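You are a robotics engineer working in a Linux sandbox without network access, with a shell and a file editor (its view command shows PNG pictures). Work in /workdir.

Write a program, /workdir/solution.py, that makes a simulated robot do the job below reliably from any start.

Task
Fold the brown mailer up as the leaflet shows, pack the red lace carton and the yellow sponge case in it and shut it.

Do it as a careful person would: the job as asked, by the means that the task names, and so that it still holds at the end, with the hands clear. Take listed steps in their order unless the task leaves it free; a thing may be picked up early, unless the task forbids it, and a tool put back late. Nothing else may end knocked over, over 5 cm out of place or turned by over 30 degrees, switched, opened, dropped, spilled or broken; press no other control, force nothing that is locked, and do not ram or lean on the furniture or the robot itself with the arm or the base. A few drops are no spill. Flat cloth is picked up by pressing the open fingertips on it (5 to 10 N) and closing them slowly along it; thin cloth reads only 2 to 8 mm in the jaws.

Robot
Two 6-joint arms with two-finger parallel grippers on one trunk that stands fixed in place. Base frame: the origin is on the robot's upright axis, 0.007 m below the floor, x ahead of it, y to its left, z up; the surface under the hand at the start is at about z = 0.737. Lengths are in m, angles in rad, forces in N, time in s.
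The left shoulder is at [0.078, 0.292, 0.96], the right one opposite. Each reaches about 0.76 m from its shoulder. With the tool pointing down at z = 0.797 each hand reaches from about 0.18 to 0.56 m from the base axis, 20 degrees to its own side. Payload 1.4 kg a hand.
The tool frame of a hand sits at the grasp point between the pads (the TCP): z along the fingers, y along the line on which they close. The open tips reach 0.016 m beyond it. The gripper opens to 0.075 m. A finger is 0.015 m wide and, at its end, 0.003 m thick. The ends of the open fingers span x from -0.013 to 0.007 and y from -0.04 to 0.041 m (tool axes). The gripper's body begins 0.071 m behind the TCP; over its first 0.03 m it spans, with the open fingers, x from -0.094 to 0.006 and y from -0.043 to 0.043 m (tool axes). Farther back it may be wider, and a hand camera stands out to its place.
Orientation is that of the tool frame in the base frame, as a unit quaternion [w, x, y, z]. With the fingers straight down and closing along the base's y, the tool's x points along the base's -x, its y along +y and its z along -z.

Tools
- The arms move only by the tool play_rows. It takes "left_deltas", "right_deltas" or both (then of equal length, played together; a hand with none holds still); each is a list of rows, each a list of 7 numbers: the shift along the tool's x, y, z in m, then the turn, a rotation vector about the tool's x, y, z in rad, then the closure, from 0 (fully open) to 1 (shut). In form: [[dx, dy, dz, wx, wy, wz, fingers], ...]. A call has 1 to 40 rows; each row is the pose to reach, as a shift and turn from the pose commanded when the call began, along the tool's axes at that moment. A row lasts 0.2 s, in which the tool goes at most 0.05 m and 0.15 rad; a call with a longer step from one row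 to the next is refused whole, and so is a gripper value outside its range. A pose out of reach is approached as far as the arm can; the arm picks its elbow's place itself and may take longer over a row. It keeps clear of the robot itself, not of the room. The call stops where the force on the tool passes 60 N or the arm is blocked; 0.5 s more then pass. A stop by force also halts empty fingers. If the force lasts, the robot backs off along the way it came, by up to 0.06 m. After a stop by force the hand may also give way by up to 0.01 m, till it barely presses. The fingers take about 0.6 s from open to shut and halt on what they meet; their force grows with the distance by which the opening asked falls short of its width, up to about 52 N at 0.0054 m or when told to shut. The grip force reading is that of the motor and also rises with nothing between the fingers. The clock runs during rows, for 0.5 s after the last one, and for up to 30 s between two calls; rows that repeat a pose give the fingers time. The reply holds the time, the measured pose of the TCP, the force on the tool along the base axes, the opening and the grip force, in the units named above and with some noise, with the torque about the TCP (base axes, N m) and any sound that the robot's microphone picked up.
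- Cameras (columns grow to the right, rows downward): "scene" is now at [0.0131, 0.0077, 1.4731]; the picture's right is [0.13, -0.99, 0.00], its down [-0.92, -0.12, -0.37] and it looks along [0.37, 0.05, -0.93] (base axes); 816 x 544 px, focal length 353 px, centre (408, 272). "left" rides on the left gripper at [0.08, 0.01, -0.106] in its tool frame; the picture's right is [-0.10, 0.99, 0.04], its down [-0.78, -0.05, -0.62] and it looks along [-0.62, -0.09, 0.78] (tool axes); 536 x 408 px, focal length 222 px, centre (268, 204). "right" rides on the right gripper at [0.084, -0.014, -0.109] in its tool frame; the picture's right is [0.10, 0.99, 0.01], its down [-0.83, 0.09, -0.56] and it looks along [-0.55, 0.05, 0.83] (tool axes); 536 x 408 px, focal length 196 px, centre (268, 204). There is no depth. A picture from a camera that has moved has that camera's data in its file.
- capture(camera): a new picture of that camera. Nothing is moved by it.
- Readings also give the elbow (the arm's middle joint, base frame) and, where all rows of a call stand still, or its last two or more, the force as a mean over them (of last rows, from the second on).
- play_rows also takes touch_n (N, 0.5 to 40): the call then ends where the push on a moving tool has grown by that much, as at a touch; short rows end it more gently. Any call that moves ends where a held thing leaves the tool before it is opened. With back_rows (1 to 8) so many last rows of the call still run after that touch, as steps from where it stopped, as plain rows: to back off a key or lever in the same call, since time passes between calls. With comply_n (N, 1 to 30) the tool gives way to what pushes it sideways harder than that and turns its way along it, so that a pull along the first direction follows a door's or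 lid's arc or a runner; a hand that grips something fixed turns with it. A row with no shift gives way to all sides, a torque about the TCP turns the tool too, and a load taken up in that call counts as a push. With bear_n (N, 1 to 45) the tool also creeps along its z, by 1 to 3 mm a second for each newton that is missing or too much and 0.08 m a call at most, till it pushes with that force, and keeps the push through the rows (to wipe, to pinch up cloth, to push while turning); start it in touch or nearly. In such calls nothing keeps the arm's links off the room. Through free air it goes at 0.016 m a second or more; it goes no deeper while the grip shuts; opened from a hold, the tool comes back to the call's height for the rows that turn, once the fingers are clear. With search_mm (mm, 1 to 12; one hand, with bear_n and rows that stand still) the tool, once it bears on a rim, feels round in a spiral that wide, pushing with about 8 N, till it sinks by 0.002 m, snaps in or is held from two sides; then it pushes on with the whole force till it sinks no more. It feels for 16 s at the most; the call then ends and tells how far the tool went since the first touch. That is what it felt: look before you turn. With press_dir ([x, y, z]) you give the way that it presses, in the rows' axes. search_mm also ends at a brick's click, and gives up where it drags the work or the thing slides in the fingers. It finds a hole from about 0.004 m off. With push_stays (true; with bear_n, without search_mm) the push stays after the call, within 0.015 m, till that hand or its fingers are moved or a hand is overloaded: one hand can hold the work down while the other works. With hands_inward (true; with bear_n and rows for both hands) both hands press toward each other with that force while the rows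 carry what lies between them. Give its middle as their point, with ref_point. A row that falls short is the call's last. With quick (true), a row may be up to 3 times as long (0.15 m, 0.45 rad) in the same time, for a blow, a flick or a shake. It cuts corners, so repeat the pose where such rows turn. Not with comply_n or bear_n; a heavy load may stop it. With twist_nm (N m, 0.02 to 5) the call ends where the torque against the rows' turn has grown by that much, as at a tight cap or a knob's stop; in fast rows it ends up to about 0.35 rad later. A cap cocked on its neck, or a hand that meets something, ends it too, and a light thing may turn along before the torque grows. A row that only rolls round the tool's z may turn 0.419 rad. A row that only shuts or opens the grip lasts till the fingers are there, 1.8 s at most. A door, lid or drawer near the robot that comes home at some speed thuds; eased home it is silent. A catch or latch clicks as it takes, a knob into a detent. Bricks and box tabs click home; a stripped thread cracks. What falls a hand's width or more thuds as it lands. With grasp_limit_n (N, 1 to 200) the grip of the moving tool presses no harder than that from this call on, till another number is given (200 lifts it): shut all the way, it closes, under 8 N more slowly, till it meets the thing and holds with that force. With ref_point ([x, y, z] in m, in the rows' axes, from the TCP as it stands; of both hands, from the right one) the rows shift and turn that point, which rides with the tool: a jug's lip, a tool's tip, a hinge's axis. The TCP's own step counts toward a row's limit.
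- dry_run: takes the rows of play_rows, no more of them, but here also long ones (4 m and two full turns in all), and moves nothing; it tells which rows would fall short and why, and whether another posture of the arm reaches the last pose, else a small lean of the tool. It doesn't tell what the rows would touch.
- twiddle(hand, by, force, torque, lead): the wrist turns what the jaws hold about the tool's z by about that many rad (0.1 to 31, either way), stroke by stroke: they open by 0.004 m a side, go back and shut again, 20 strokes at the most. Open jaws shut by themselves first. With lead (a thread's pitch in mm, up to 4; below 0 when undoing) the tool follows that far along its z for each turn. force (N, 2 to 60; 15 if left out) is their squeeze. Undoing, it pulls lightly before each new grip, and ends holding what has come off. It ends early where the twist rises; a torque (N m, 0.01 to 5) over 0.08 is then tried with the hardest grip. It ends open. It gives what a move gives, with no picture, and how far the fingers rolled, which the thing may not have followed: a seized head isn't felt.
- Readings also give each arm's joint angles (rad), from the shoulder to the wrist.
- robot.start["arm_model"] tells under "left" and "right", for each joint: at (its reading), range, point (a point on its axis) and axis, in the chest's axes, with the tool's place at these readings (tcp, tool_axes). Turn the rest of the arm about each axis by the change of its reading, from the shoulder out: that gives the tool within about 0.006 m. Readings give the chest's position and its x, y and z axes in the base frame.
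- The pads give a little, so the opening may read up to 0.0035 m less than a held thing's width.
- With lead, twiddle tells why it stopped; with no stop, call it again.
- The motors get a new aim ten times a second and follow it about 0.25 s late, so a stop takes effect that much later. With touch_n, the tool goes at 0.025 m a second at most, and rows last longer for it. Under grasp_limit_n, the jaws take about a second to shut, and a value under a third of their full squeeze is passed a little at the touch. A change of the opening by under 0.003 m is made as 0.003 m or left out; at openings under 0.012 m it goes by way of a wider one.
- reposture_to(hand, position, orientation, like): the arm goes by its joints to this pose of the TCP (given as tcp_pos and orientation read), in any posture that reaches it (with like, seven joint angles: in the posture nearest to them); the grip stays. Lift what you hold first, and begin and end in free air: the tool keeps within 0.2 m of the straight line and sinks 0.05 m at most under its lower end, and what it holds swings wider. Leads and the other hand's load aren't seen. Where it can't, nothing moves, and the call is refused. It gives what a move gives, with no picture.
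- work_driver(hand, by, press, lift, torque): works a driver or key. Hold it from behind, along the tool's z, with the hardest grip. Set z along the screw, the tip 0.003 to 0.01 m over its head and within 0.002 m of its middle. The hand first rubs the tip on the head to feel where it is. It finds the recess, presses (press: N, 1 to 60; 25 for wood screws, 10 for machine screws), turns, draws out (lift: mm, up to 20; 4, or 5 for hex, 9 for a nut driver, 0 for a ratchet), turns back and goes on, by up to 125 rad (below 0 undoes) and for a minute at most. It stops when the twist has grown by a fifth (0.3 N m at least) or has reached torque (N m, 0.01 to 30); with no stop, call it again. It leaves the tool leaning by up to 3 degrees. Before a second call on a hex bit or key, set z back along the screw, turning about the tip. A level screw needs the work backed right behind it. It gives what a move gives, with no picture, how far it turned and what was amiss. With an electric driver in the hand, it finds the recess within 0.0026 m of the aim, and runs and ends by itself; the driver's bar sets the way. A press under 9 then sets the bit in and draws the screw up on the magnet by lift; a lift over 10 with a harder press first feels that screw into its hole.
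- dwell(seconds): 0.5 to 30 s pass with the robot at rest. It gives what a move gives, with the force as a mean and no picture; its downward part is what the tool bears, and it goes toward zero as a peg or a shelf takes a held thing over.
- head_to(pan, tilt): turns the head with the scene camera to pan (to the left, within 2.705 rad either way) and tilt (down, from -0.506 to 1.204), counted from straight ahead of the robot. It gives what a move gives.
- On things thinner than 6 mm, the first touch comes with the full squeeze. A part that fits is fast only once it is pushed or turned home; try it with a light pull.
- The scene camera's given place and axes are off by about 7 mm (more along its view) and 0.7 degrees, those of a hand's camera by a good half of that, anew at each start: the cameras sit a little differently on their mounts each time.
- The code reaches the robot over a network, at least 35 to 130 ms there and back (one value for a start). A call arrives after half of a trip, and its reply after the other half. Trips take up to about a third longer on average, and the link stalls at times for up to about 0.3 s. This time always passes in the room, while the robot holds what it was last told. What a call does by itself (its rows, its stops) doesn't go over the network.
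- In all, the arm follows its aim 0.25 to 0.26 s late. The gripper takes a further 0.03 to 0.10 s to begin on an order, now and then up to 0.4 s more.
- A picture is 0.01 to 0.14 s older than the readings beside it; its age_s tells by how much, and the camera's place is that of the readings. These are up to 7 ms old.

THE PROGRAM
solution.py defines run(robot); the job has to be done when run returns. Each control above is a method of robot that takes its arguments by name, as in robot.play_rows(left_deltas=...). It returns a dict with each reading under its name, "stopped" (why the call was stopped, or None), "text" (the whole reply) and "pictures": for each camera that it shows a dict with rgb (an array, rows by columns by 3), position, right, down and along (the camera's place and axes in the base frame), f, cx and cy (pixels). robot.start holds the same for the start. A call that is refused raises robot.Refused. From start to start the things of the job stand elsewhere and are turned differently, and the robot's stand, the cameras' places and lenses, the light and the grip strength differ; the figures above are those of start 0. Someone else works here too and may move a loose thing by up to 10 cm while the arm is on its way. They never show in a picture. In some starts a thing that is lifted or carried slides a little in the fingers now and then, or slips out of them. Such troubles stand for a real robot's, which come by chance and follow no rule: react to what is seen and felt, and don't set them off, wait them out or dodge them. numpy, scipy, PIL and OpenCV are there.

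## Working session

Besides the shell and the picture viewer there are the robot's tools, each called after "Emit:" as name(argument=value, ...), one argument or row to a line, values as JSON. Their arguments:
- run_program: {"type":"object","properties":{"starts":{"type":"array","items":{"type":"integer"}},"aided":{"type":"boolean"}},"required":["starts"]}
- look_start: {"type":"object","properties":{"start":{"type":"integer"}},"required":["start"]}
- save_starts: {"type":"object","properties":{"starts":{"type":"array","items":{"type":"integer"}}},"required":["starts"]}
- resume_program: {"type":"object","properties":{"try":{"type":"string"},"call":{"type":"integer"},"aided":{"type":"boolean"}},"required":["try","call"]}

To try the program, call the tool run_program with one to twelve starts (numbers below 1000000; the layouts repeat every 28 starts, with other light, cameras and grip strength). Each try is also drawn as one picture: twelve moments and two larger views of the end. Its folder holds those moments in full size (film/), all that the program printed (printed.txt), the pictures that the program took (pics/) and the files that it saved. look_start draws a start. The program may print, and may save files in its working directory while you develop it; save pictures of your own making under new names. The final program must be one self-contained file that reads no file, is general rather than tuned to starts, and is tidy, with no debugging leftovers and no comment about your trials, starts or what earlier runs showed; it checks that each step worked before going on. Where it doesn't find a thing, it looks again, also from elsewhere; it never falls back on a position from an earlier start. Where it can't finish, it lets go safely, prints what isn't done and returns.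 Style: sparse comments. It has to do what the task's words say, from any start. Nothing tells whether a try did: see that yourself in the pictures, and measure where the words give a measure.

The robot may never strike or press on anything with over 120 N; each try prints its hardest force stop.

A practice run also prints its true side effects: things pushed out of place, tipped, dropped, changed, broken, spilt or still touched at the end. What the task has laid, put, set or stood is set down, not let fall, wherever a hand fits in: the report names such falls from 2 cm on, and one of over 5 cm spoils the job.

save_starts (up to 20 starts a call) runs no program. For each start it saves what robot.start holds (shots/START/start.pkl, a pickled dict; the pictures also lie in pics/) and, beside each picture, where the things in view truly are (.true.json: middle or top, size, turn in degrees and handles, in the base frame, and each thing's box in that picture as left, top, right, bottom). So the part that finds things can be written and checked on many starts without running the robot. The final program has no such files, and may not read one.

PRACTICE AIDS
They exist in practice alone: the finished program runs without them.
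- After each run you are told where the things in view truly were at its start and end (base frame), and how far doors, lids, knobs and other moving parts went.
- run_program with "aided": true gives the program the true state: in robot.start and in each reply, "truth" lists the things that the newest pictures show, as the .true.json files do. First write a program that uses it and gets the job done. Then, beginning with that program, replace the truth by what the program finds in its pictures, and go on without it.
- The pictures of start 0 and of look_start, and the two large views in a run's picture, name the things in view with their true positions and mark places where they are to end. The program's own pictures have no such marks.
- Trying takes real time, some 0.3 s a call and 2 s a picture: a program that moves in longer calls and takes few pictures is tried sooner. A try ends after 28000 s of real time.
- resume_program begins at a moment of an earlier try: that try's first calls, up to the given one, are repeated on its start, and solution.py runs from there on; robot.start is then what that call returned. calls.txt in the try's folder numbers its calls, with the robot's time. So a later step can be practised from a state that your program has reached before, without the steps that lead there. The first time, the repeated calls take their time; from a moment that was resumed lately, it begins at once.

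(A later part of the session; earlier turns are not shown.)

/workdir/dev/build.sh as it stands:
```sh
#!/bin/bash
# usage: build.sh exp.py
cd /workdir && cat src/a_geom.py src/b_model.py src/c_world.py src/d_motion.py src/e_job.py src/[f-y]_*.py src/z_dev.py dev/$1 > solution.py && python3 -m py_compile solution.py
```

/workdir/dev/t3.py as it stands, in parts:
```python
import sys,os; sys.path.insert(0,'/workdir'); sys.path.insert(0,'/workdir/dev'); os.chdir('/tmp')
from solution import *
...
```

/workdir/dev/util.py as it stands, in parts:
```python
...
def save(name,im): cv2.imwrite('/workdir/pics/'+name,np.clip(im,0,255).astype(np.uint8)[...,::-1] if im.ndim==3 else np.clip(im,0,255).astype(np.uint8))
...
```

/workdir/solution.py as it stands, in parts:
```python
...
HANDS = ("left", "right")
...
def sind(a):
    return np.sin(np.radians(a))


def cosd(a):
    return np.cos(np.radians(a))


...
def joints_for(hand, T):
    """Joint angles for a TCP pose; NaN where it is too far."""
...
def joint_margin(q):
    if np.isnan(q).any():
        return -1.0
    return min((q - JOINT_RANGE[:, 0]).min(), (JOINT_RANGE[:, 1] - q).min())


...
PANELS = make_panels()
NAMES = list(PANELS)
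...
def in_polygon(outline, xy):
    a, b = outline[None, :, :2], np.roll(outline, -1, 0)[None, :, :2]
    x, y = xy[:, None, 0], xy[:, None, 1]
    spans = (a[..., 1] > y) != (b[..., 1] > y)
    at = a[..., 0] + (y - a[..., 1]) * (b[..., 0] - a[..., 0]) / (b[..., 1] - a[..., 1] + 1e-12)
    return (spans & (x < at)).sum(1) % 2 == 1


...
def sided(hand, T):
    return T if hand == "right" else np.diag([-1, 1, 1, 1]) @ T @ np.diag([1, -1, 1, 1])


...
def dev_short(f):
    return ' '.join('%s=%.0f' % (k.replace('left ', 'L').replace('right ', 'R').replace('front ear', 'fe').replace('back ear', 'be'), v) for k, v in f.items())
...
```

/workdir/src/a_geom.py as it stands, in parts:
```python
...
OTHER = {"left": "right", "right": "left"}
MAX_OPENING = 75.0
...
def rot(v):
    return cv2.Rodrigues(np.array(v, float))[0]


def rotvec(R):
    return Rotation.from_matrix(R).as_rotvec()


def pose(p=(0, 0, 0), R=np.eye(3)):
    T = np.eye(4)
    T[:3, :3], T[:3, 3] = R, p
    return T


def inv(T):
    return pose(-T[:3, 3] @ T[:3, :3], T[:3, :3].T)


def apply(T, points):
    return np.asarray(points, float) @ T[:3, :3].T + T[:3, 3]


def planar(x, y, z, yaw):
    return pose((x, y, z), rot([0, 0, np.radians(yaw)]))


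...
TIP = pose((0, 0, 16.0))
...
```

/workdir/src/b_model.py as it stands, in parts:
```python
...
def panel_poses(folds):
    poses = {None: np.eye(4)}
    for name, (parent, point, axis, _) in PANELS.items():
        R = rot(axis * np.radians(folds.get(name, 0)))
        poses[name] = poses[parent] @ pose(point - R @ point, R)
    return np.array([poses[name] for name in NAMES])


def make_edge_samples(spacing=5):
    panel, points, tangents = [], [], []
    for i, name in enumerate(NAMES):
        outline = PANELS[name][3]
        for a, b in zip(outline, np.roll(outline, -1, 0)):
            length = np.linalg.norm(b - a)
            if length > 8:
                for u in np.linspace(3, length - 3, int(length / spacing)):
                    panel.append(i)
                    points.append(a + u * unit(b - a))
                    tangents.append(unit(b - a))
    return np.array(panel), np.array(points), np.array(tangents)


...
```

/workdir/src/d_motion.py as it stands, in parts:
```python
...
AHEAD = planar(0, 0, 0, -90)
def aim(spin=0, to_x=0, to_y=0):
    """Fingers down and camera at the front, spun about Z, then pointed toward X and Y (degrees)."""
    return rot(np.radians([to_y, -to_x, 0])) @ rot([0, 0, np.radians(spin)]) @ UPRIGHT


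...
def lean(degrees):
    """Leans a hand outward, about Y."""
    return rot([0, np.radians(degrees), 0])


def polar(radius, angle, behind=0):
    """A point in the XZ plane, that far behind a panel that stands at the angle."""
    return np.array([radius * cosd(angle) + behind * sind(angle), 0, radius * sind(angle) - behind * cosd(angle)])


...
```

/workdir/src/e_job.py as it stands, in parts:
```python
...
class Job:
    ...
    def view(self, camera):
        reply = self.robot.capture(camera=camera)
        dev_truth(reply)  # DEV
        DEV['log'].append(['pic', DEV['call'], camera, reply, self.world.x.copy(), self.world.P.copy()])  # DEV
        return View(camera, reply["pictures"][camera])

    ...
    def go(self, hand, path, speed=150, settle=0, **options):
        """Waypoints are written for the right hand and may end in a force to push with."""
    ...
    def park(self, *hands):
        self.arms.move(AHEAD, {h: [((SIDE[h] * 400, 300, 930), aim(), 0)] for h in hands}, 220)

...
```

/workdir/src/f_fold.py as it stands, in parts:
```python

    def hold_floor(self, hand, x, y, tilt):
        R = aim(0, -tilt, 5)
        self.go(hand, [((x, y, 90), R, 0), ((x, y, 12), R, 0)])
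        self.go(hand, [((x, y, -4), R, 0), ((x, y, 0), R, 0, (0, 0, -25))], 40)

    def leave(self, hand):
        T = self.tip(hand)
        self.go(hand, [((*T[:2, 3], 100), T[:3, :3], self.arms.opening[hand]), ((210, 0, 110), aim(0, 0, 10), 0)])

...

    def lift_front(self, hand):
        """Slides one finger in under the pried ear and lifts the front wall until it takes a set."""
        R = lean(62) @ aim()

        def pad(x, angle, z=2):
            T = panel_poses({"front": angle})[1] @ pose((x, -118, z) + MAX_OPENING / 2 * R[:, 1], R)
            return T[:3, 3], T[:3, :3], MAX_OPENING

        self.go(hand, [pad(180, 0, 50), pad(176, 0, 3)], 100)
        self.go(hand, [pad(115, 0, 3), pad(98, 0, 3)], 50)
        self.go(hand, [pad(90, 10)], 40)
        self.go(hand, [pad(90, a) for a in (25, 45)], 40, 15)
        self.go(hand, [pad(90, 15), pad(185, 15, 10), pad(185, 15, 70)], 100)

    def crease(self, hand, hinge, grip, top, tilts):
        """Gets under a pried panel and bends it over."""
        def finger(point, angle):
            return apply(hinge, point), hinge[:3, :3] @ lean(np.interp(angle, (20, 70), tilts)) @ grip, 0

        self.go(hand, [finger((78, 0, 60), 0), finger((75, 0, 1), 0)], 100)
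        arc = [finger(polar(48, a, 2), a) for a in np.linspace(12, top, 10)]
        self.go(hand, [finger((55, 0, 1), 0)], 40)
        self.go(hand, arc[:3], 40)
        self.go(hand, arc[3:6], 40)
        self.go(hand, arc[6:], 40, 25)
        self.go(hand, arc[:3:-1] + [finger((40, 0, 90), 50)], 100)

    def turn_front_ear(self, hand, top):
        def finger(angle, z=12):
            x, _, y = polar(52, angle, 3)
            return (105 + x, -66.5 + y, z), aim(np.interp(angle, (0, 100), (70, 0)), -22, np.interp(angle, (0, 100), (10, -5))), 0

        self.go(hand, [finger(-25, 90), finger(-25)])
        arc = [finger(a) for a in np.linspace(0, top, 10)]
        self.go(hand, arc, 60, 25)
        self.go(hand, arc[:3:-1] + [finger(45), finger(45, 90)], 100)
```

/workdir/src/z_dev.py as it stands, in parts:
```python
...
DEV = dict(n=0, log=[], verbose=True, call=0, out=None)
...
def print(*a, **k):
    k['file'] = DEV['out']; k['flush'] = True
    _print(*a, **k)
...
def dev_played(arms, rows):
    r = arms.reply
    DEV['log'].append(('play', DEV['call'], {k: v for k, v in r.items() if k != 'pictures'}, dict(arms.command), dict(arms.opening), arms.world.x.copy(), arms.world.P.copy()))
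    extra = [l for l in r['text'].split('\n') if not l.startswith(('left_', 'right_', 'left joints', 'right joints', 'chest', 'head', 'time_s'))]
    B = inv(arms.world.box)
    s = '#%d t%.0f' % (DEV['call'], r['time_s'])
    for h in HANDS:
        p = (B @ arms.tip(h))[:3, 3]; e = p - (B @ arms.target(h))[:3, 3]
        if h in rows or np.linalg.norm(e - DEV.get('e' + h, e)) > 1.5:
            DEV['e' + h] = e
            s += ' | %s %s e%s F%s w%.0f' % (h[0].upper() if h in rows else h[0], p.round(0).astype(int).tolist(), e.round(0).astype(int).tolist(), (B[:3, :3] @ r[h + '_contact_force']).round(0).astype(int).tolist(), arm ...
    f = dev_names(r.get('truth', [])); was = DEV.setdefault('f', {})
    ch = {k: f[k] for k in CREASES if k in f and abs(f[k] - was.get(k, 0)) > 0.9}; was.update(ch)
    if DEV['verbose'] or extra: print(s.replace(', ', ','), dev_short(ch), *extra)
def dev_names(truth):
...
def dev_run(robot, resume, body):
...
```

Emit:
resume_program(
  try="029_start13",
  call=26,
  aided=true,
)

```text
start 13: the program ran to its end; ended at 41 s after 1 calls; force stops 0; side effects: mailer is still touched; picture: runs/030_start13/film.png
truly, at the start (base frame, m): brown mailer middle [0.386, 0.013, 0.733], turned -95.0 degrees; red lace carton middle [0.41, 0.41, 0.741], turned 165.0 degrees; brown mailer inside top [0.39, 0.013, 0.735], turned -95.0 degrees; yellow sponge case middle [0.406, -0.316, 0.741], turned -24.0 degrees; brown mailer right front ear middle [0.278, -0.113, 0.733], turned to -0.0 degrees (shut 90.0, open 0.0); brown mailer left wall top middle [0.402, 0.187, 0.733], turned to 0.0 degrees (shut 90.0, open 0.0); brown mailer left outer wall middle [0.399, 0.152, 0.733], turned to 0.0 degrees (shut 90.0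, open 0.0); brown mailer left front ear middle [0.302, 0.156, 0.733], turned to -0.0 degrees (shut 90.0, open 0.0); brown mailer right outer wall middle [0.374, -0.126, 0.733], turned to 0.0 degrees (shut 90.0, open 0.0); brown mailer left inner wall middle [0.405, 0.221, 0.733], turned to 0.0 degrees (shut 90.0, open 0.0); brown mailer right wall top middle [0.371, -0.161, 0.733], turned to 0.0 degrees (shut 90.0, open 0.0); brown mailer right inner wall middle [0.368, -0.195, 0.733], turned to 0.0 degrees (shut 90.0, open 0.0); brown mailer front wall middle [0.289, 0.022, 0.733], turned to 0.0 degrees (shut 90.0, open 0.0); brown mailer left back ear middle [0.495, 0.139, 0.733], turned to 0.0 degrees (shut 90.0, open 0.0); brown mailer right back ear middle [0.471, -0.13, 0.733], turned to 0.0 degrees (shut 90.0, open 0.0); brown mailer back wall middle [0.484, 0.004, 0.733], turned to -0.0 degrees (shut 90.0, open 0.0)
truly, at the end (base frame, m): brown mailer middle [0.386, 0.013, 0.733], turned -95.0 degrees; red lace carton middle [0.41, 0.41, 0.741], turned 165.0 degrees; brown mailer inside top [0.39, 0.013, 0.735], turned -95.0 degrees; yellow sponge case middle [0.406, -0.316, 0.741], turned -24.0 degrees; brown mailer back wall middle [0.484, 0.004, 0.733], turned to 0.0 degrees (shut 90.0, open 0.0); brown mailer right front ear middle [0.278, -0.112, 0.738], turned to 9.9 degrees (shut 90.0, open 0.0); brown mailer left outer wall middle [0.399, 0.152, 0.733], turned to 0.0 degrees (shut 90.0, open 0.0); brown mailer front wall middle [0.289, 0.022, 0.733], turned to 0.0 degrees (shut 90.0, open 0.0); brown mailer left back ear middle [0.495, 0.139, 0.733], turned to 0.0 degrees (shut 90.0, open 0.0); brown mailer left wall top middle [0.402, 0.187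, 0.733], turned to -0.0 degrees (shut 90.0, open 0.0); brown mailer left front ear middle [0.302, 0.156, 0.733], turned to 0.0 degrees (shut 90.0, open 0.0); brown mailer right wall top middle [0.371, -0.161, 0.733], turned to -0.0 degrees (shut 90.0, open 0.0); brown mailer right inner wall middle [0.368, -0.195, 0.733], turned to -0.0 degrees (shut 90.0, open 0.0); brown mailer right outer wall middle [0.374, -0.126, 0.733], turned to 0.0 degrees (shut 90.0, open 0.0); brown mailer left inner wall middle [0.405, 0.221, 0.733], turned to -0.0 degrees (shut 90.0, open 0.0); brown mailer lid middle [0.58, -0.004, 0.733], turned to -0.0 degrees (shut 90.0, open 0.0)
truly, parts that move: brown mailer right front ear turns from 90 (shut) to 0 (open) degrees: -0 at the start, -0 to 27.1 on the way, 9.9 at the end; brown mailer left wall top turns from 90 (shut) to 0 (open) degrees: 0 at the start, 0 to 0 on the way, -0 at the end; brown mailer left outer wall turns from 90 (shut) to 0 (open) degrees: 0 at the start, 0 to 0 on the way, 0 at the end; brown mailer left front ear turns from 90 (shut) to 0 (open) degrees: -0 at the start, -0 to -0 on the way, 0 at the end; brown mailer right outer wall turns from 90 (shut) to 0 (open) degrees: 0 at the start, 0 to 0 on the way, 0 at the end; brown mailer left inner wall turns from 90 (shut) to 0 (open) degrees: 0 at the start, 0 to 0 on the way, -0 at the end; brown mailer right wall top turns from 90 (shut) to 0 (open) degrees: 0 at the start, 0 to 0 on the way, -0 at the end; brown mailer right inner wall turns from 90 (shut) to 0 (open) degrees: 0 at the start, 0 to 0 on the way, -0 at the end
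```

```bash
cd /workdir; dev/log
```

```text
/workdir/runs/030_start13
#27 t41 | R [162,-117,82] e[4,1,46] F[0,0,1] w75 Rfe=10 right hand out of reach, approached as far as the arm can: row 9 (row 9: the arm would meet the robot's body; short by 0.015 m and 0.0
Traceback (most recent call last):
  File "solution.py", line 735, in dev_run
    body(job)
  File "solution.py", line 754, in body
    j.lift_front('right')
  File "solution.py", line 631, in lift_front
    self.go(hand, [pad(180, 0, 50), pad(176, 0, 3)], 100)
  File "solution.py", line 558, in go
    self.arms.move(np.eye(4), {hand: waypoints}, speed, settle, **options)
  File "solution.py", line 512, in move
    self.play({h: r[i:i + 40] for h, r in rows.items()}, options)
  File "solution.py", line 528, in play
    raise Failed("a move fell short: " + str(self.reply["stopped"] or "out of reach"))
<run_path>.Failed: a move fell short: out of reach
```

```bash
cd /workdir; cat > dev/x.py <<'EOF'
def body(j):
    a=j.arms; h='right'
    j.go(h,[((250,0,120),aim(),75)])
    j.leave('left'); j.park('left')
    def ok(p,R,op):
        rows=[]
        for q in ((p[0],400,p[2]+50),p):
            D=inv(a.command[h])@AHEAD@pose(q,R)@inv(TIP)
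            rows.append(np.r_[D[:3,3]/1000,rotvec(D[:3,:3]),1-op/75].tolist())
        t=j.robot.dry_run(right_deltas=rows)['text']
        return t
    for z in (735,800):
      for X in (160,):
        for sp,tx,ty in ((0,0,0),(0,-60,0),(0,-60,-20),(20,-60,0),(0,0,20),(0,0,45),(45,0,0),(90,0,0),(90,0,20),(90,0,45),(90,-40,0),(-70,0,0),(-70,0,30),(140,0,0)):
            R=aim(sp,tx,ty); lo,hi=120,420; why=''
            for _ in range(7):
                m=(lo+hi)/2; t=ok((X,m,z),R,0)
                if 'short' in t and 'row 2' in t: lo=m; why=t
                else: hi=m
            T=AHEAD@pose((X,hi,z),R)
            print(z,X,(sp,tx,ty),round(hi),'cam',apply(T,(84,-14,-125))[::2],'wrist',apply(T,(-44,0,-182))[::2],'body' if 'body' in why else why[:90])
def run(robot): dev_run(robot, ('029_start13',26), body)
EOF
dev/build.sh x.py
```

```text
(no output)
```

Emit:
resume_program(
  try="029_start13",
  call=26,
)

```text
start 13: the program ran to its end; ended at 60 s after 199 calls; force stops 0; side effects: none; picture: runs/031_start13/film.png
truly, at the start (base frame, m): brown mailer middle [0.386, 0.013, 0.733], turned -95.0 degrees; red lace carton middle [0.41, 0.41, 0.741], turned 165.0 degrees; brown mailer inside top [0.39, 0.013, 0.735], turned -95.0 degrees; yellow sponge case middle [0.406, -0.316, 0.741], turned -24.0 degrees; brown mailer right front ear middle [0.278, -0.113, 0.733], turned to -0.0 degrees (shut 90.0, open 0.0); brown mailer left wall top middle [0.402, 0.187, 0.733], turned to 0.0 degrees (shut 90.0, open 0.0); brown mailer left outer wall middle [0.399, 0.152, 0.733], turned to 0.0 degrees (shut 90.0, open 0.0); brown mailer left front ear middle [0.302, 0.156, 0.733], turned to -0.0 degrees (shut 90.0, open 0.0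); brown mailer right outer wall middle [0.374, -0.126, 0.733], turned to 0.0 degrees (shut 90.0, open 0.0); brown mailer left inner wall middle [0.405, 0.221, 0.733], turned to 0.0 degrees (shut 90.0, open 0.0); brown mailer right wall top middle [0.371, -0.161, 0.733], turned to 0.0 degrees (shut 90.0, open 0.0); brown mailer right inner wall middle [0.368, -0.195, 0.733], turned to 0.0 degrees (shut 90.0, open 0.0); brown mailer front wall middle [0.289, 0.022, 0.733], turned to 0.0 degrees (shut 90.0, open 0.0); brown mailer left back ear middle [0.495, 0.139, 0.733], turned to 0.0 degrees (shut 90.0, open 0.0); brown mailer right back ear middle [0.471, -0.13, 0.733], turned to 0.0 degrees (shut 90.0, open 0.0); brown mailer back wall middle [0.484, 0.004, 0.733], turned to -0.0 degrees (shut 90.0, open 0.0)
truly, at the end (base frame, m): brown mailer middle [0.386, 0.013, 0.733], turned -95.0 degrees; red lace carton middle [0.41, 0.41, 0.741], turned 165.0 degrees; brown mailer inside top [0.39, 0.013, 0.735], turned -95.0 degrees; yellow sponge case middle [0.406, -0.316, 0.741], turned -24.0 degrees; brown mailer right inner wall middle [0.368, -0.195, 0.733], turned to 0.0 degrees (shut 90.0, open 0.0); brown mailer right wall top middle [0.371, -0.161, 0.733], turned to 0.0 degrees (shut 90.0, open 0.0); brown mailer right outer wall middle [0.374, -0.126, 0.733], turned to -0.0 degrees (shut 90.0, open 0.0); brown mailer right front ear middle [0.278, -0.112, 0.738], turned to 9.9 degrees (shut 90.0, open 0.0); brown mailer right back ear middle [0.471, -0.13, 0.733], turned to 0.0 degrees (shut 90.0, open 0.0); brown mailer right lid wing middle [0.571, -0.124, 0.733], turned to 0.0 degrees (shut 90.0, open 0.0); brown mailer left inner wall middle [0.405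, 0.221, 0.733], turned to -0.0 degrees (shut 90.0, open 0.0); brown mailer front wall middle [0.289, 0.022, 0.733], turned to 0.0 degrees (shut 90.0, open 0.0); brown mailer back wall middle [0.484, 0.004, 0.733], turned to -0.0 degrees (shut 90.0, open 0.0); brown mailer left wall top middle [0.402, 0.187, 0.733], turned to -0.0 degrees (shut 90.0, open 0.0); brown mailer left front ear middle [0.302, 0.156, 0.733], turned to 0.0 degrees (shut 90.0, open 0.0); brown mailer left outer wall middle [0.399, 0.153, 0.733], turned to 0.0 degrees (shut 90.0, open 0.0)
truly, parts that move: brown mailer right front ear turns from 90 (shut) to 0 (open) degrees: -0 at the start, -0 to 9.9 on the way, 9.9 at the end; brown mailer left wall top turns from 90 (shut) to 0 (open) degrees: 0 at the start, 0 to 0 on the way, -0 at the end; brown mailer left outer wall turns from 90 (shut) to 0 (open) degrees: 0 at the start, 0 to 0 on the way, 0 at the end; brown mailer left front ear turns from 90 (shut) to 0 (open) degrees: -0 at the start, -0 to -0 on the way, 0 at the end; brown mailer right outer wall turns from 90 (shut) to 0 (open) degrees: 0 at the start, 0 to 0 on the way, -0 at the end; brown mailer left inner wall turns from 90 (shut) to 0 (open) degrees: 0 at the start, 0 to 0 on the way, -0 at the end; brown mailer right wall top turns from 90 (shut) to 0 (open) degrees: 0 at the start, 0 to 0 on the way, 0 at the end; brown mailer right inner wall turns from 90 (shut) to 0 (open) degrees: 0 at the start, 0 to 0 on the way, 0 at the end
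```

```bash
cd /workdir; dev/log
```

```text
/workdir/runs/031_start13
#27 t41 | R [249,0,119] e[-1,0,-1] F[1,-2,-2] w75 
#28 t44 | L [-210,0,110] e[0,0,0] F[-1,-4,-1] w0 
#29 t45 | L [-377,-116,195] e[0,0,0] F[0,-1,-1] w0 
735 160 (0, 0, 0) 251 cam [167.2 860. ] wrist [295.2 917. ] body
735 160 (0, -60, 0) 268 cam [183.7 785.4] wrist [311.7 826. ] body
735 160 (0, -60, -20) 221 cam [174.4 803.1] wrist [313.8 804.5] body
735 160 (20, -60, 0) 225 cam [151.3 761.2] wrist [266.8 839. ] body
735 160 (0, 0, 20) 308 cam [185.8 823.7] wrist [286.6 921.1] body
735 160 (0, 0, 45) 312 cam [164.4 764. ] wrist [214.6 894.8] body
735 160 (45, 0, 0) 225 cam [176. 860.] wrist [256.6 917. ] body
735 160 (90, 0, 0) 225 cam [239.5 860. ] wrist [225.5 917. ] body
735 160 (90, 0, 20) 251 cam [221.7 857.2] wrist [189. 906.] body
735 160 (90, 0, 45) 324 cam [245.4 833.3] wrist [195.2 863.7] body
735 160 (90, -40, 0) 225 cam [239.5 776.8] wrist [225.5 902.7] body
735 160 (-70, 0, 0) 223 cam [181.2 860. ] wrist [238.2 917. ] body
735 160 (-70, 0, 30) 279 cam [180.6 822.3] wrist [201.4 900.1] body
735 160 (140, 0, 0) 275 cam [348. 860.] wrist [241. 917.] body
800 160 (0, 0, 0) 169 cam [ 85.2 925. ] wrist [213.2 982. ] body
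800 160 (0, -60, 0) 263 cam [179.  850.4] wrist [307. 891.] body
800 160 (0, -60, -20) 165 cam [118.1 868.1] wrist [257.5 869.5] body
800 160 (20, -60, 0) 258 cam [184.1 826.2] wrist [299.6 904. ] body
800 160 (0, 0, 20) 190 cam [ 68.6 888.7] wrist [169.4 986.1] body
800 160 (0, 0, 45) 333 cam [185.5 829. ] wrist [235.7 959.8] body
800 160 (45, 0, 0) 209 cam [159.6 925. ] wrist [240.2 982. ] body
800 160 (90, 0, 0) 218 cam [232.4 925. ] wrist [218.4 982. ] body
800 160 (90, 0, 20) 249 cam [219.3 922.2] wrist [186.7 971. ] body
800 160 (90, 0, 45) 268 cam [189.2 898.3] wrist [139.  928.7] body
800 160 (90, -40, 0) 225 cam [239.5 841.8] wrist [225.5 967.7] body
800 160 (-70, 0, 0) 218 cam [176.6 925. ] wrist [233.5 982. ] body
800 160 (-70, 0, 30) 258 cam [159.5 887.3] wrist [180.3 965.1] body
800 160 (140, 0, 0) 247 cam [319.9 925. ] wrist [212.9 982. ] body
```

```bash
cd /workdir; python3 - <<'EOF'
s=open('/workdir/src/f_fold.py').read()
a=s.index("    def lift_front"); b=s.index("    def crease")
s=s[:a]+'''    def lift_front(self, hand):
        """Slides one finger in under the pried ear and lifts the front wall until it takes a set."""
        def pad(x, angle, z=5):
            R = rot([-np.radians(max(angle, 15)), 0, 0]) @ lean(60) @ aim()
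            return apply(panel_poses({"front": angle})[1], (x, -116, z)) + MAX_OPENING / 2 * R[:, 1], R, MAX_OPENING

        self.go(hand, [pad(180, 0, 50), pad(176, 0)], 100)
        self.go(hand, [pad(115, 0), pad(100, 0)], 50)
        self.go(hand, [pad(92, 10)], 40)
        self.go(hand, [pad(92, a) for a in (25, 45)], 40, 15)
        self.go(hand, [pad(92, 15), pad(185, 15, 10), pad(185, 15, 70)], 100)

'''+s[b:]
open('/workdir/src/f_fold.py','w').write(s)
EOF
cat > dev/x.py <<'EOF'
def body(j):
    FRONT=planar(40,-66.5,0,-90); EAR=planar(105,88,0,0)
    j.lift_front('right')
    j.go('right',[((150,-120,90),aim(70,0,5),0)])
    j.crease('right',FRONT,aim(180),150,(8,30)); j.view('right')
    j.turn_front_ear('right',143); j.view('right')
def run(robot): dev_run(robot, ('029_start13',26), body)
EOF
dev/build.sh x.py
```

```text
(no output)
```

Emit:
resume_program(
  try="029_start13",
  call=26,
  aided=true,
)

```text
start 13: the program ran to its end; ended at 43 s after 2 calls; force stops 1, the hardest at 84 N; side effects: mailer is still touched; mailer right inner is still touched; picture: runs/032_start13/film.png
truly, at the start (base frame, m): brown mailer middle [0.386, 0.013, 0.733], turned -95.0 degrees; red lace carton middle [0.41, 0.41, 0.741], turned 165.0 degrees; brown mailer inside top [0.39, 0.013, 0.735], turned -95.0 degrees; yellow sponge case middle [0.406, -0.316, 0.741], turned -24.0 degrees; brown mailer right front ear middle [0.278, -0.113, 0.733], turned to -0.0 degrees (shut 90.0, open 0.0); brown mailer left wall top middle [0.402, 0.187, 0.733], turned to 0.0 degrees (shut 90.0, open 0.0); brown mailer left outer wall middle [0.399, 0.152, 0.733], turned to 0.0 degrees (shut 90.0, open 0.0); brown mailer left front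 ear middle [0.302, 0.156, 0.733], turned to -0.0 degrees (shut 90.0, open 0.0); brown mailer right outer wall middle [0.374, -0.126, 0.733], turned to 0.0 degrees (shut 90.0, open 0.0); brown mailer left inner wall middle [0.405, 0.221, 0.733], turned to 0.0 degrees (shut 90.0, open 0.0); brown mailer right wall top middle [0.371, -0.161, 0.733], turned to 0.0 degrees (shut 90.0, open 0.0); brown mailer right inner wall middle [0.368, -0.195, 0.733], turned to 0.0 degrees (shut 90.0, open 0.0); brown mailer front wall middle [0.289, 0.022, 0.733], turned to 0.0 degrees (shut 90.0, open 0.0); brown mailer left back ear middle [0.495, 0.139, 0.733], turned to 0.0 degrees (shut 90.0, open 0.0); brown mailer right back ear middle [0.471, -0.13, 0.733], turned to 0.0 degrees (shut 90.0, open 0.0); brown mailer back wall middle [0.484, 0.004, 0.733], turned to -0.0 degrees (shut 90.0, open 0.0)
truly, at the end (base frame, m): brown mailer middle [0.386, 0.013, 0.733], turned -95.0 degrees; red lace carton middle [0.41, 0.41, 0.741], turned 165.0 degrees; brown mailer inside top [0.39, 0.013, 0.735], turned -95.0 degrees; yellow sponge case middle [0.406, -0.316, 0.741], turned -24.0 degrees; brown mailer right front ear middle [0.278, -0.112, 0.738], turned to 9.9 degrees (shut 90.0, open 0.0); brown mailer back wall middle [0.484, 0.004, 0.733], turned to -0.0 degrees (shut 90.0, open 0.0); brown mailer right wall top middle [0.371, -0.161, 0.733], turned to -0.0 degrees (shut 90.0, open 0.0); brown mailer right outer wall middle [0.374, -0.126, 0.733], turned to 0.0 degrees (shut 90.0, open 0.0); brown mailer left outer wall middle [0.399, 0.152, 0.733], turned to 0.0 degrees (shut 90.0, open 0.0); brown mailer front wall middle [0.289, 0.022, 0.733], turned to 0.0 degrees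 (shut 90.0, open 0.0); brown mailer right inner wall middle [0.368, -0.195, 0.733], turned to -0.0 degrees (shut 90.0, open 0.0); brown mailer left back ear middle [0.495, 0.139, 0.733], turned to 0.0 degrees (shut 90.0, open 0.0); brown mailer left wall top middle [0.402, 0.187, 0.733], turned to -0.0 degrees (shut 90.0, open 0.0); brown mailer left front ear middle [0.302, 0.156, 0.733], turned to 0.0 degrees (shut 90.0, open 0.0); brown mailer left inner wall middle [0.405, 0.221, 0.733], turned to -0.0 degrees (shut 90.0, open 0.0); brown mailer lid middle [0.58, -0.004, 0.733], turned to 0.0 degrees (shut 90.0, open 0.0)
truly, parts that move: brown mailer right front ear turns from 90 (shut) to 0 (open) degrees: -0 at the start, -0 to 9.9 on the way, 9.9 at the end; brown mailer left wall top turns from 90 (shut) to 0 (open) degrees: 0 at the start, 0 to 0 on the way, -0 at the end; brown mailer left outer wall turns from 90 (shut) to 0 (open) degrees: 0 at the start, 0 to 0 on the way, 0 at the end; brown mailer left front ear turns from 90 (shut) to 0 (open) degrees: -0 at the start, -0 to -0 on the way, 0 at the end; brown mailer right outer wall turns from 90 (shut) to 0 (open) degrees: 0 at the start, 0 to 0 on the way, 0 at the end; brown mailer left inner wall turns from 90 (shut) to 0 (open) degrees: 0 at the start, 0 to 0 on the way, -0 at the end; brown mailer right wall top turns from 90 (shut) to 0 (open) degrees: 0 at the start, 0 to 0 on the way, -0 at the end; brown mailer right inner wall turns from 90 (shut) to 0 (open) degrees: 0 at the start, 0 to 0 on the way, -0 at the end
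```

```bash
cd /workdir; dev/log
```

```text
/workdir/runs/032_start13
#27 t42 | R [159,-107,36] e[2,0,0] F[1,-3,8] w74 Rfe=10
#28 t43 | R [145,-100,26] e[63,8,-10] F[9,-2,24] w74  stops so far: 1, the hardest at 84 N stopped in row 6 (right hand): the force on the tool passed its limit at 84 N (the readings are fro
Traceback (most recent call last):
  File "solution.py", line 733, in dev_run
    body(job)
  File "solution.py", line 752, in body
    j.lift_front('right')
  File "solution.py", line 630, in lift_front
    self.go(hand, [pad(115, 0), pad(100, 0)], 50)
  File "solution.py", line 558, in go
    self.arms.move(np.eye(4), {hand: waypoints}, speed, settle, **options)
  File "solution.py", line 512, in move
    self.play({h: r[i:i + 40] for h, r in rows.items()}, options)
  File "solution.py", line 528, in play
    raise Failed("a move fell short: " + str(self.reply["stopped"] or "out of reach"))
<run_path>.Failed: a move fell short: stopped in row 6 (right hand): the force on the tool passed its limit at 84 N (the readings are from after the stop); the commanded pose is now the meas
```

```bash
cd /workdir; cat > dev/geo.py <<'EOF'
import sys,os; sys.path.insert(0,'/workdir'); sys.path.insert(0,'/workdir/dev')
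from solution import *
from builtins import print
import util
from scipy.spatial import cKDTree
def xmin(d): return -np.interp(d,[0,52,60,66,87],[11,51,68,93,93])
def parts(w):
    P={}
    for s in (1,-1):
        P['f%+d'%s]=np.array([(x,s*(w/2+y),-d) for d in np.arange(0,82,3.) for x in np.linspace(4,xmin(d),int((4-xmin(d))/3)+1) for y in np.linspace(0,3+.27*d,2+int(d/15))])
    P['body']=np.array([(x,y,-d) for d in np.arange(81,118,6.) for x in np.linspace(6,-94,21) for y in np.linspace(-43,43,18)])
    P['wrist']=np.array([(-44+33*cosd(a),33*sind(a),-d) for d in np.arange(117,215,8.) for a in range(0,360,15)])
    P['cam']=np.array([(84+x,y,-130+z) for x in (-14,-7,0,7,14) for y in np.linspace(-25,25,9) for z in (-14,-7,0,7,14)]+[(x,0,-135) for x in range(-10,80,4)])
    return P
def dist_panel(name,T,pts):
    q=apply(inv(T),pts); o=PANELS[name][3][:,:2]; a,b=o,np.roll(o,-1,0)
    t=np.clip(((q[:,None,:2]-a)*(b-a)).sum(2)/((b-a)**2).sum(1),0,1)
    d=np.linalg.norm(q[:,None,:2]-a-t[...,None]*(b-a),axis=2).min(1)*~in_polygon(PANELS[name][3],q)
    return np.hypot(d,q[:,2]-1.5)-1.5
BOX=planar(390,0,732,-90)
def check(folds,*hands,box=None,lim=10,tag=''):
    box=BOX if box is None else box
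    poses=panel_poses(folds); clouds=[]; out=tag
    for h,p,R,w in hands:
        T=sided(h,pose(p,R)); P=parts(w); W={k:apply(T,v) for k,v in P.items()}; clouds.append(np.vstack(list(W.values())))
        q=joints_for(h,box@T@inv(TIP)); out+=' %s jm%.2f'%(h[0].upper(),joint_margin(q))
        cx,wx=apply(box@T,(84,0,-125))[0],apply(box@T,(-44,0,-182))[0]
        if cx<205: out+=' CAM%.0f'%cx
        if wx<210: out+=' WRIST%.0f'%wx
        for k,v in W.items():
            i=v[:,2].argmin()
            if v[i,2]<lim and P[k][i,2]<-3: out+=' %s/table=%.0f'%(k,v[i,2])
            for n,Tp in zip(NAMES,poses):
                d=dist_panel(n,Tp,v); i=d.argmin()
                if d[i]<lim: out+=' %s/%s=%.0f@%.0f'%(k,dev_short({n:0})[:-2],d[i],-P[k][d<max(d[i],0)+.01,2].min())
    if len(clouds)>1: out+=' hands %.0f'%cKDTree(clouds[0]).query(clouds[1])[0].min()
    print(out)
def draw(folds,*hands,k=.8):
    poses=panel_poses(folds); ims=[]
    for ax,lo,hi in (((0,2),(-260,-10),(260,290)),((1,2),(-220,-10),(230,290)),((0,1),(-260,-170),(260,130))):
        im=np.full((int((hi[1]-lo[1])*k),int((hi[0]-lo[0])*k),3),255,np.uint8)
        px=lambda v:np.round(np.c_[(v[:,ax[0]]-lo[0])*k,(hi[1]-v[:,ax[1]])*k]).astype(np.int32)
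        for (h,p,R,w),c in zip(hands,((120,120,255),(60,190,60))):
            for v in parts(w).values():
                for u in px(apply(sided(h,pose(p,R)),v)): cv2.circle(im,tuple(u),0,c,-1)
        for n,T in zip(NAMES,poses): cv2.polylines(im,[px(apply(T,PANELS[n][3]))],True,(170,60,0),1)
        ims.append(im)
    return np.hstack(ims)
def F(**k):
    f={}
    for a,v in k.items():
        n={'fe':'front ear','be':'back ear'}
        if a[0] in 'LRB':
            for h in HANDS:
                if a[0] in (h[0].upper(),'B'):
                    if a[1:]=='side':
                        for m,x in zip(('outer','top','inner'),v): f[h+' '+m]=x
                    else: f[h+' '+n.get(a[1:],a[1:])]=v
        else: f[a]=v
    return f
def on(name,folds,p,R):
    T=panel_poses(folds)[NAMES.index(name)]@pose(p,R); return T[:3,3],T[:3,:3]
EOF
cat > /tmp/a.py <<'EOF'
import sys; sys.path.insert(0,'/workdir/dev')
from geo import *
ims=[]
for w,ty,pt in ((0,-5,(105,105,42)),(50,45,(105,105,42)),(26,-15,(105,108,42)),(88,47,(105,108,42)),(88,35,(105,105,40)),(88,55,(105,108,42))):
    f=F(back=w,Bbe=90,front=88*(w>50),Bfe=90*(w>50)); p,_=on('back',f,pt,np.eye(3)); H=('left',p,aim(0,0,ty),3)
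    check(f,H,tag=str((w,ty,p))); 
    if w==88: ims.append(draw(f,H))
util.save('a.jpg',np.vstack(ims[:1]))
EOF
python3 /tmp/a.py
```

```text
(0, -5, array([105., 105.,  42.])) L jm-1.00 f+1/Lbe=0@21 f-1/Lbe=0@21
(50, 45, array([105.   ,  60.223,  57.026])) L jm0.85 f+1/Lbe=0@21 f-1/Lbe=0@21
(26, -15, array([105.   ,  86.046,  56.094])) L jm-1.00 f+1/Lbe=0@15 f-1/Lbe=0@15
(88, 47, array([105.   ,  27.473,  44.388])) L jm0.70 f+1/Lbe=-0@15 f-1/Lbe=0@15
(88, 35, array([105.   ,  29.367,  41.32 ])) L jm0.90 f+1/lid=9@66 f+1/Lbe=-0@15 f+1/Lwing=2@66 f-1/lid=2@66 f-1/Lbe=0@15 f-1/Lwing=2@66
(88, 55, array([105.   ,  27.473,  44.388])) L jm0.59 f+1/Lfe=10@30 f+1/Lbe=-0@15 f-1/Lfe=10@30 f-1/Lbe=0@15
```

View /workdir/pics/a.jpg

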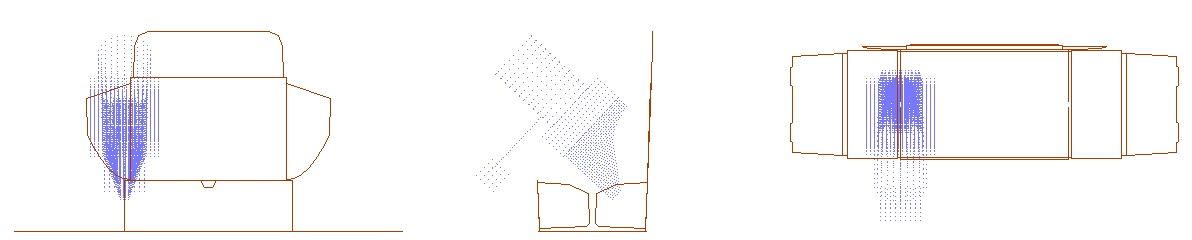

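```bash
cd /workdir; python3 - <<'EOF'
s=open('/workdir/src/f_fold.py').read()
a=s.index("    def lift_front"); b=s.index("    def crease")
s=s[:a]+'''    def pinch_back_ear(self, hand, wall, to_y):
        """Gives the hand's waypoint as a function of the back wall's angle and the mailer's tipping."""
        grip = inv(panel_pose("back", {"back": wall}))[:3, :3] @ aim(0, 0, to_y)

        def holding(angle, tipping=np.eye(4), opening=0, above=0):
            T = tipping @ panel_pose("back", {"back": angle}) @ pose((105, 102, 36), grip) @ pose((0, 0, -above))
            return T[:3, 3], T[:3, :3], opening

        p, R, _ = holding(wall, above=45)
        self.go(hand, [(p + (0, -15, 25), aim(0, 0, to_y + 8), 40), (p, R, 40), holding(wall, opening=40)], 120)
        self.go(hand, [holding(wall)], settle=2)
        return holding

    def start_walls(self, hand):
        """Tips the floor up from the held front wall, then lowers it from the back wall."""
        self.press(OTHER[hand], (60, -82), aim(90, -10, 0))
        holding = self.pinch_back_ear(hand, 0, 3)
        self.go(hand, [holding(0, panel_pose("front", {"front": -a})) for a in (10, 20, 30, 40, 48)], 70, 15)
        self.go(hand, [holding(52 - a, panel_pose("front", {"front": -a})) for a in (40, 30, 20, 10, 0)], 70, 15)
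        self.leave(OTHER[hand])
        self.go(hand, [holding(38), holding(24), holding(24, opening=40), holding(24, opening=40, above=55)], 70)

'''+s[b:]
a=s.index("    def hold_floor"); b=s.index("    def leave")
s=s[:a]+'''    def press(self, hand, xy, R):
        self.go(hand, [((*xy, 100), R, 0), ((*xy, 12), R, 0)])
        self.go(hand, [((*xy, -4), R, 0), ((*xy, 0), R, 0, (0, 0, -25))], 40)

    def hold_floor(self, hand, x, y, tilt):
        self.press(hand, (x, y), aim(0, -tilt, 5))

'''+s[b:]
open('/workdir/src/f_fold.py','w').write(s)
s=open('/workdir/src/b_model.py').read()
s=s.replace('''def make_edge_samples''','''def panel_pose(name, folds):
    return panel_poses(folds)[NAMES.index(name)]


def make_edge_samples''')
open('/workdir/src/b_model.py','w').write(s)
EOF
tail -8 runs/026_start13/log.txt
```

```text
#83 t181 | L [-180,88,2] e[0,0,1] F[-1,-5,1] w0 
#84 t190 | L [-67,87,28] e[-2,-1,0] F[0,-3,1] w0 Lbe=149
#85 t192 | L [-67,87,28] e[-2,-1,0] F[-3,-4,2] w0 
#86 t194 | L [-146,88,89] e[-1,0,-1] F[1,-7,0] w0 Lbe=87
  TRUE [0.386, 0.013, 0.733] -95.0 tilt 0 Lbe=87 Rbe=84
#88 t196 | L [-209,0,112] e[1,0,2] F[0,7,0] w0 
  TRUE [0.386, 0.013, 0.733] -95.0 tilt 0 Lbe=87 Rbe=84
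  TRUE [0.386, 0.013, 0.733] -95.0 tilt 0 Lbe=87 Rbe=84
```

```bash
cd /workdir; cat > dev/x.py <<'EOF'
def body(j):
    FRONT=planar(40,-66.5,0,-90); EAR=planar(105,88,0,0)
    j.go('right',[((10,-20,80),aim(0,-15,5),0)])
    j.start_walls('left')
    j.hold_floor('left',30,20,20)
    j.go('right',[((150,-120,90),aim(70,0,5),0)])
    j.crease('right',FRONT,aim(180),150,(5,30)); j.view('right')
    j.turn_front_ear('right',143); j.view('right')
    j.leave('left'); j.hold_floor('right',30,20,20)
    j.turn_front_ear('left',143); j.view('left')
def run(robot): dev_run(robot, ('026_start13',90), body)
EOF
dev/build.sh x.py
```

```text
(no output)
```

Emit:
resume_program(
  try="026_start13",
  call=90,
  aided=true,
)

```text
start 13: the program ran to its end; ended at 290 s after 32 calls; force stops 0; side effects: mailer is still touched; picture: runs/033_start13/film.png
truly, at the start (base frame, m): brown mailer middle [0.386, 0.013, 0.733], turned -95.0 degrees; red lace carton middle [0.41, 0.41, 0.741], turned 165.0 degrees; brown mailer inside top [0.39, 0.013, 0.735], turned -95.0 degrees; yellow sponge case middle [0.406, -0.316, 0.741], turned -24.0 degrees; brown mailer right front ear middle [0.278, -0.113, 0.733], turned to -0.0 degrees (shut 90.0, open 0.0); brown mailer left wall top middle [0.402, 0.187, 0.733], turned to 0.0 degrees (shut 90.0, open 0.0); brown mailer left outer wall middle [0.399, 0.152, 0.733], turned to 0.0 degrees (shut 90.0, open 0.0); brown mailer left front ear middle [0.302, 0.156, 0.733], turned to -0.0 degrees (shut 90.0, open 0.0); brown mailer right outer wall middle [0.374, -0.126, 0.733], turned to 0.0 degrees (shut 90.0, open 0.0); brown mailer left inner wall middle [0.405, 0.221, 0.733], turned to 0.0 degrees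 (shut 90.0, open 0.0); brown mailer right wall top middle [0.371, -0.161, 0.733], turned to 0.0 degrees (shut 90.0, open 0.0); brown mailer right inner wall middle [0.368, -0.195, 0.733], turned to 0.0 degrees (shut 90.0, open 0.0); brown mailer front wall middle [0.289, 0.022, 0.733], turned to 0.0 degrees (shut 90.0, open 0.0); brown mailer left back ear middle [0.495, 0.139, 0.733], turned to 0.0 degrees (shut 90.0, open 0.0); brown mailer right back ear middle [0.471, -0.13, 0.733], turned to 0.0 degrees (shut 90.0, open 0.0); brown mailer back wall middle [0.484, 0.004, 0.733], turned to -0.0 degrees (shut 90.0, open 0.0)
truly, at the end (base frame, m): brown mailer middle [0.388, 0.012, 0.733], turned -95.0 degrees; red lace carton middle [0.41, 0.41, 0.741], turned 165.0 degrees; brown mailer inside top [0.392, 0.011, 0.735], turned -95.0 degrees; yellow sponge case middle [0.406, -0.316, 0.741], turned -24.0 degrees; brown mailer left front ear middle [0.329, 0.153, 0.763], turned to -4.8 degrees (shut 90.0, open 0.0); brown mailer back wall middle [0.484, 0.003, 0.744], turned to 20.1 degrees (shut 90.0, open 0.0); brown mailer front wall middle [0.319, 0.018, 0.764], turned to 85.5 degrees (shut 90.0, open 0.0); brown mailer right back ear middle [0.462, -0.103, 0.772], turned to 84.3 degrees (shut 90.0, open 0.0); brown mailer right outer wall middle [0.375, -0.128, 0.734], turned to 0.7 degrees (shut 90.0, open 0.0); brown mailer left outer wall middle [0.401, 0.151, 0.733], turned to -0.0 degrees (shut 90.0, open 0.0); brown mailer left wall top middle [0.404, 0.186, 0.733], turned to 1.2 degrees (shut 90.0, open 0.0); brown mailer left inner wall middle [0.407, 0.22, 0.734], turned to 0.1 degrees (shut 90.0, open 0.0); brown mailer right front ear middle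 [0.303, -0.115, 0.763], turned to -7.0 degrees (shut 90.0, open 0.0); brown mailer right wall top middle [0.372, -0.162, 0.734], turned to 1.1 degrees (shut 90.0, open 0.0); brown mailer left back ear middle [0.482, 0.11, 0.772], turned to 87.2 degrees (shut 90.0, open 0.0); brown mailer right inner wall middle [0.369, -0.196, 0.735], turned to 0.1 degrees (shut 90.0, open 0.0)
truly, parts that move: brown mailer right front ear turns from 90 (shut) to 0 (open) degrees: -0 at the start, -18.3 to 0.1 on the way, -7 at the end; brown mailer left wall top turns from 90 (shut) to 0 (open) degrees: 0 at the start, -0.1 to 11.5 on the way, 1.2 at the end; brown mailer left outer wall turns from 90 (shut) to 0 (open) degrees: 0 at the start, 0 to 5.6 on the way, -0 at the end; brown mailer left front ear turns from 90 (shut) to 0 (open) degrees: -0 at the start, -18.3 to -0 on the way, -4.8 at the end; brown mailer right outer wall turns from 90 (shut) to 0 (open) degrees: 0 at the start, 0 to 6.9 on the way, 0.7 at the end; brown mailer left inner wall turns from 90 (shut) to 0 (open) degrees: 0 at the start, 0 to 11.1 on the way, 0.1 at the end; brown mailer right wall top turns from 90 (shut) to 0 (open) degrees: 0 at the start, -0.1 to 10.9 on the way, 1.1 at the end; brown mailer right inner wall turns from 90 (shut) to 0 (open) degrees: 0 at the start, 0 to 10.3 on the way, 0.1 at the end
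```

```bash
cd /workdir; dev/log
```

```text
/workdir/runs/033_start13
#91 t198 | R [11,-20,78] e[1,0,-2] F[0,-1,-2] w0 Lbe=87 Rbe=84
#92 t202 | R [61,-83,13] e[1,-1,1] F[3,-2,2] w0 
#93 t203 | R [62,-83,0] e[-5,6,9] F[0,-1,24] w0 
#94 t206 | L [-106,103,36] e[-1,1,0] F[0,0,3] w40 
#95 t207 | L [-106,102,35] e[-1,0,-1] F[-1,-3,-1] w2 Lbe=90
#96 t214 | L [-106,19,147] e[-1,-1,-3] F[1,4,-2] w2 front=48 Router=6
#97 t220 | L [-107,60,51] e[-2,-1,1] F[-1,-3,4] w2 front=2 back=50 Router=1
#98 t224 | R [210,0,111] e[0,0,1] F[0,0,1] w0 
#99 t226 | L [-105,62,96] e[0,2,-1] F[1,5,-1] w40 back=22 Lbe=87
#100 t228 | L [-28,19,13] e[2,-1,1] F[0,-1,3] w0 front=11
#101 t230 | L [-30,16,0] e[21,2,20] F[-4,-1,28] w0 
#102 t233 | R [151,-120,90] e[1,0,0] F[-3,2,0] w0 
#103 t235 | R [40,-142,2] e[0,-1,1] F[0,-1,1] w0 
#104 t236 | R [40,-128,1] e[0,-7,0] F[4,-6,2] w0 
#105 t238 | R [40,-116,27] e[0,-12,-4] F[-6,-1,-4] w0 front=36
#106 t240 | R [42,-85,43] e[2,-15,-5] F[1,-7,2] w0 front=68
#107 t247 | R [44,-38,24] e[4,-12,-2] F[0,-9,8] w0 front=138 Lfe=-7 Rfe=-7
#108 t250 | R [41,-108,89] e[1,-1,-1] F[-1,0,-2] w0 front=80 Lfe=-1 Rfe=-1
  TRUE [0.387, 0.012, 0.733] -95.0 tilt 0 front=80 back=22 Lfe=-1 Lbe=87 Rfe=-1 Rbe=84
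#110 t252 | R [151,-91,12] e[0,1,0] F[0,-1,2] w0 
#111 t261 | R [81,-58,16] e[16,-25,4] F[3,-5,6] w0 front=142 Lfe=-14 Rfe=-14 Rtop=1
#112 t262 | R [81,-58,16] e[16,-25,4] F[4,-4,6] w0 
#113 t266 | R [144,-33,91] e[0,-1,1] F[0,-1,-2] w0 front=84 Lfe=-3 Rfe=-0
  TRUE [0.387, 0.012, 0.733] -95.0 tilt 0 front=84 back=22 Lfe=-3 Lbe=87 Rbe=84 Rtop=1
#115 t269 | L [-211,-2,108] e[-1,-2,-2] F[0,6,0] w0 back=21 Rfe=-2
#116 t271 | R [29,19,13] e[-1,-1,1] F[1,0,3] w0 front=83
#117 t273 | R [32,18,-2] e[-22,4,20] F[1,0,22] w0 
#118 t276 | L [-151,-91,12] e[0,1,0] F[0,0,3] w0 
#119 t285 | L [-80,-59,16] e[-14,-26,4] F[-5,-3,7] w0 front=143 Lfe=-18 Rfe=-18
#120 t286 | L [-79,-58,16] e[-14,-26,4] F[-5,-5,7] w0 
#121 t290 | L [-143,-31,91] e[1,1,1] F[0,3,-2] w0 front=86 Lfe=-5 Rfe=-7
  TRUE [0.388, 0.012, 0.733] -95.0 tilt 0 front=86 back=20 Lfe=-5 Lbe=87 Ltop=1 Rfe=-7 Rbe=84 Router=1 Rtop=1
```

```bash
cd /workdir; python3 - <<'EOF'
s=open('/workdir/src/f_fold.py').read()
a=s.index("    def turn_front_ear")
s=s[:a]+'''    def turn_front_ear(self, hand, top):
        def holding(angle, opening=0, above=0):
            T = panel_pose("right front ear", {"front": 84, "right front ear": angle})
            T = T @ pose((148, -99 - above, 1.5), rot([np.pi / 2, 0, 0]) @ aim(90))
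            return T[:3, 3], T[:3, :3], opening

        self.go(hand, [holding(0, 50, 60), holding(0, 50)], 120)
        self.go(hand, [holding(0)], settle=2)
        self.go(hand, [holding(a) for a in np.linspace(10, top, 10)], 60, 25)
        self.go(hand, [holding(a) for a in (125, 105, 88)] + [holding(88, 40), holding(88, 40, 60)], 100)

    def raise_back(self, hand, wall, top, to_y):
        holding = self.pinch_back_ear(hand, wall, to_y)
        self.go(hand, [holding(a) for a in np.linspace(wall, top, 6)[1:]], 70, 15)
        return holding

    def roll_side(self, hand, lower):
        def fingers(point, tilt, opening=0, to_y=30):
            R = lean(tilt) @ aim(0, 0, to_y)
            return point + (0, 8, 0) - opening / 2 * R[:, 1], R, opening

        def rising(angle, out=0):
            return fingers(polar(132, angle) + (107 + out, 0, -12), 35, 0, np.interp(angle, (15, 50), (10, 30)))

        def over(angle):
            tilt = np.interp(angle, (180, 210, 240, 270), (30, 25, 15, 0))
            point = polar(6.8, 45 + angle / 2) + polar(45, angle, 2) + (108.3, 0, 64.5)
            return fingers(point, tilt, MAX_OPENING if angle < 170 else (110 - point[0]) / cosd(tilt))

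        p, R, _ = rising(15, 22)
        self.go(hand, [(p + (0, 0, 70), R, 0), (p, R, 0), rising(15)], 120)
        lower()
        self.go(hand, [rising(a) for a in (25, 40)], 60)
        self.go(hand, [rising(a) for a in (55, 70)], 60)
        for angles in ((90,), (110, 135), (160, 180), (195, 210), (225, 240), (255,), (270,)):
            self.go(hand, [over(a) for a in angles], 40)
        self.go(hand, [((105, 8, 20), aim(0, 0, 30), 0)], settle=3)

'''
s=s.replace('''        self.go(hand, [holding(52 - a, panel_pose("front", {"front": -a})) for a in (40, 30, 20, 10, 0)], 70, 15)
        self.leave(OTHER[hand])
''','''        self.leave(OTHER[hand])
        self.go(hand, [holding(52 - a, panel_pose("front", {"front": -a})) for a in (40, 30, 20, 10, 0)], 70, 15)
''')
open('/workdir/src/f_fold.py','w').write(s)
s=open('/workdir/src/z_dev.py').read()
s=s.replace("    if DEV['verbose'] or extra:","""    for t in r.get('truth', []):
        if t['name'] == 'brown mailer':
            m = (t['centre'], t['yaw'], t['tilt'])
            if m != DEV.get('m'): s += ' BOX%s %s %s' % m
            DEV['m'] = m
    if DEV['verbose'] or extra:""")
open('/workdir/src/z_dev.py','w').write(s)
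EOF
cat > dev/x.py <<'EOF'
def body(j):
    j.turn_front_ear('right',147)
    j.leave('left'); j.hold_floor('right',30,20,20)
    j.turn_front_ear('left',147); j.leave('right')
    H=j.raise_back('left',22,72,3)
    j.go('left',[H(55),H(38),H(38,opening=40),H(38,opening=40,above=45)],70)
    H=j.raise_back('left',38,85,3); j.view('scene')
    j.go('left',[H(85,panel_pose('right outer',{'right outer':-7}))],50)
    j.roll_side('right',lambda:(j.go('left',[H(85)],50),j.go('left',[(*H(85),(0,0,-12))],50)))
    j.view('scene'); j.view('right')
def run(robot): dev_run(robot, ('033_start13',109), body)
EOF
dev/build.sh x.py
```

```text
(no output)
```

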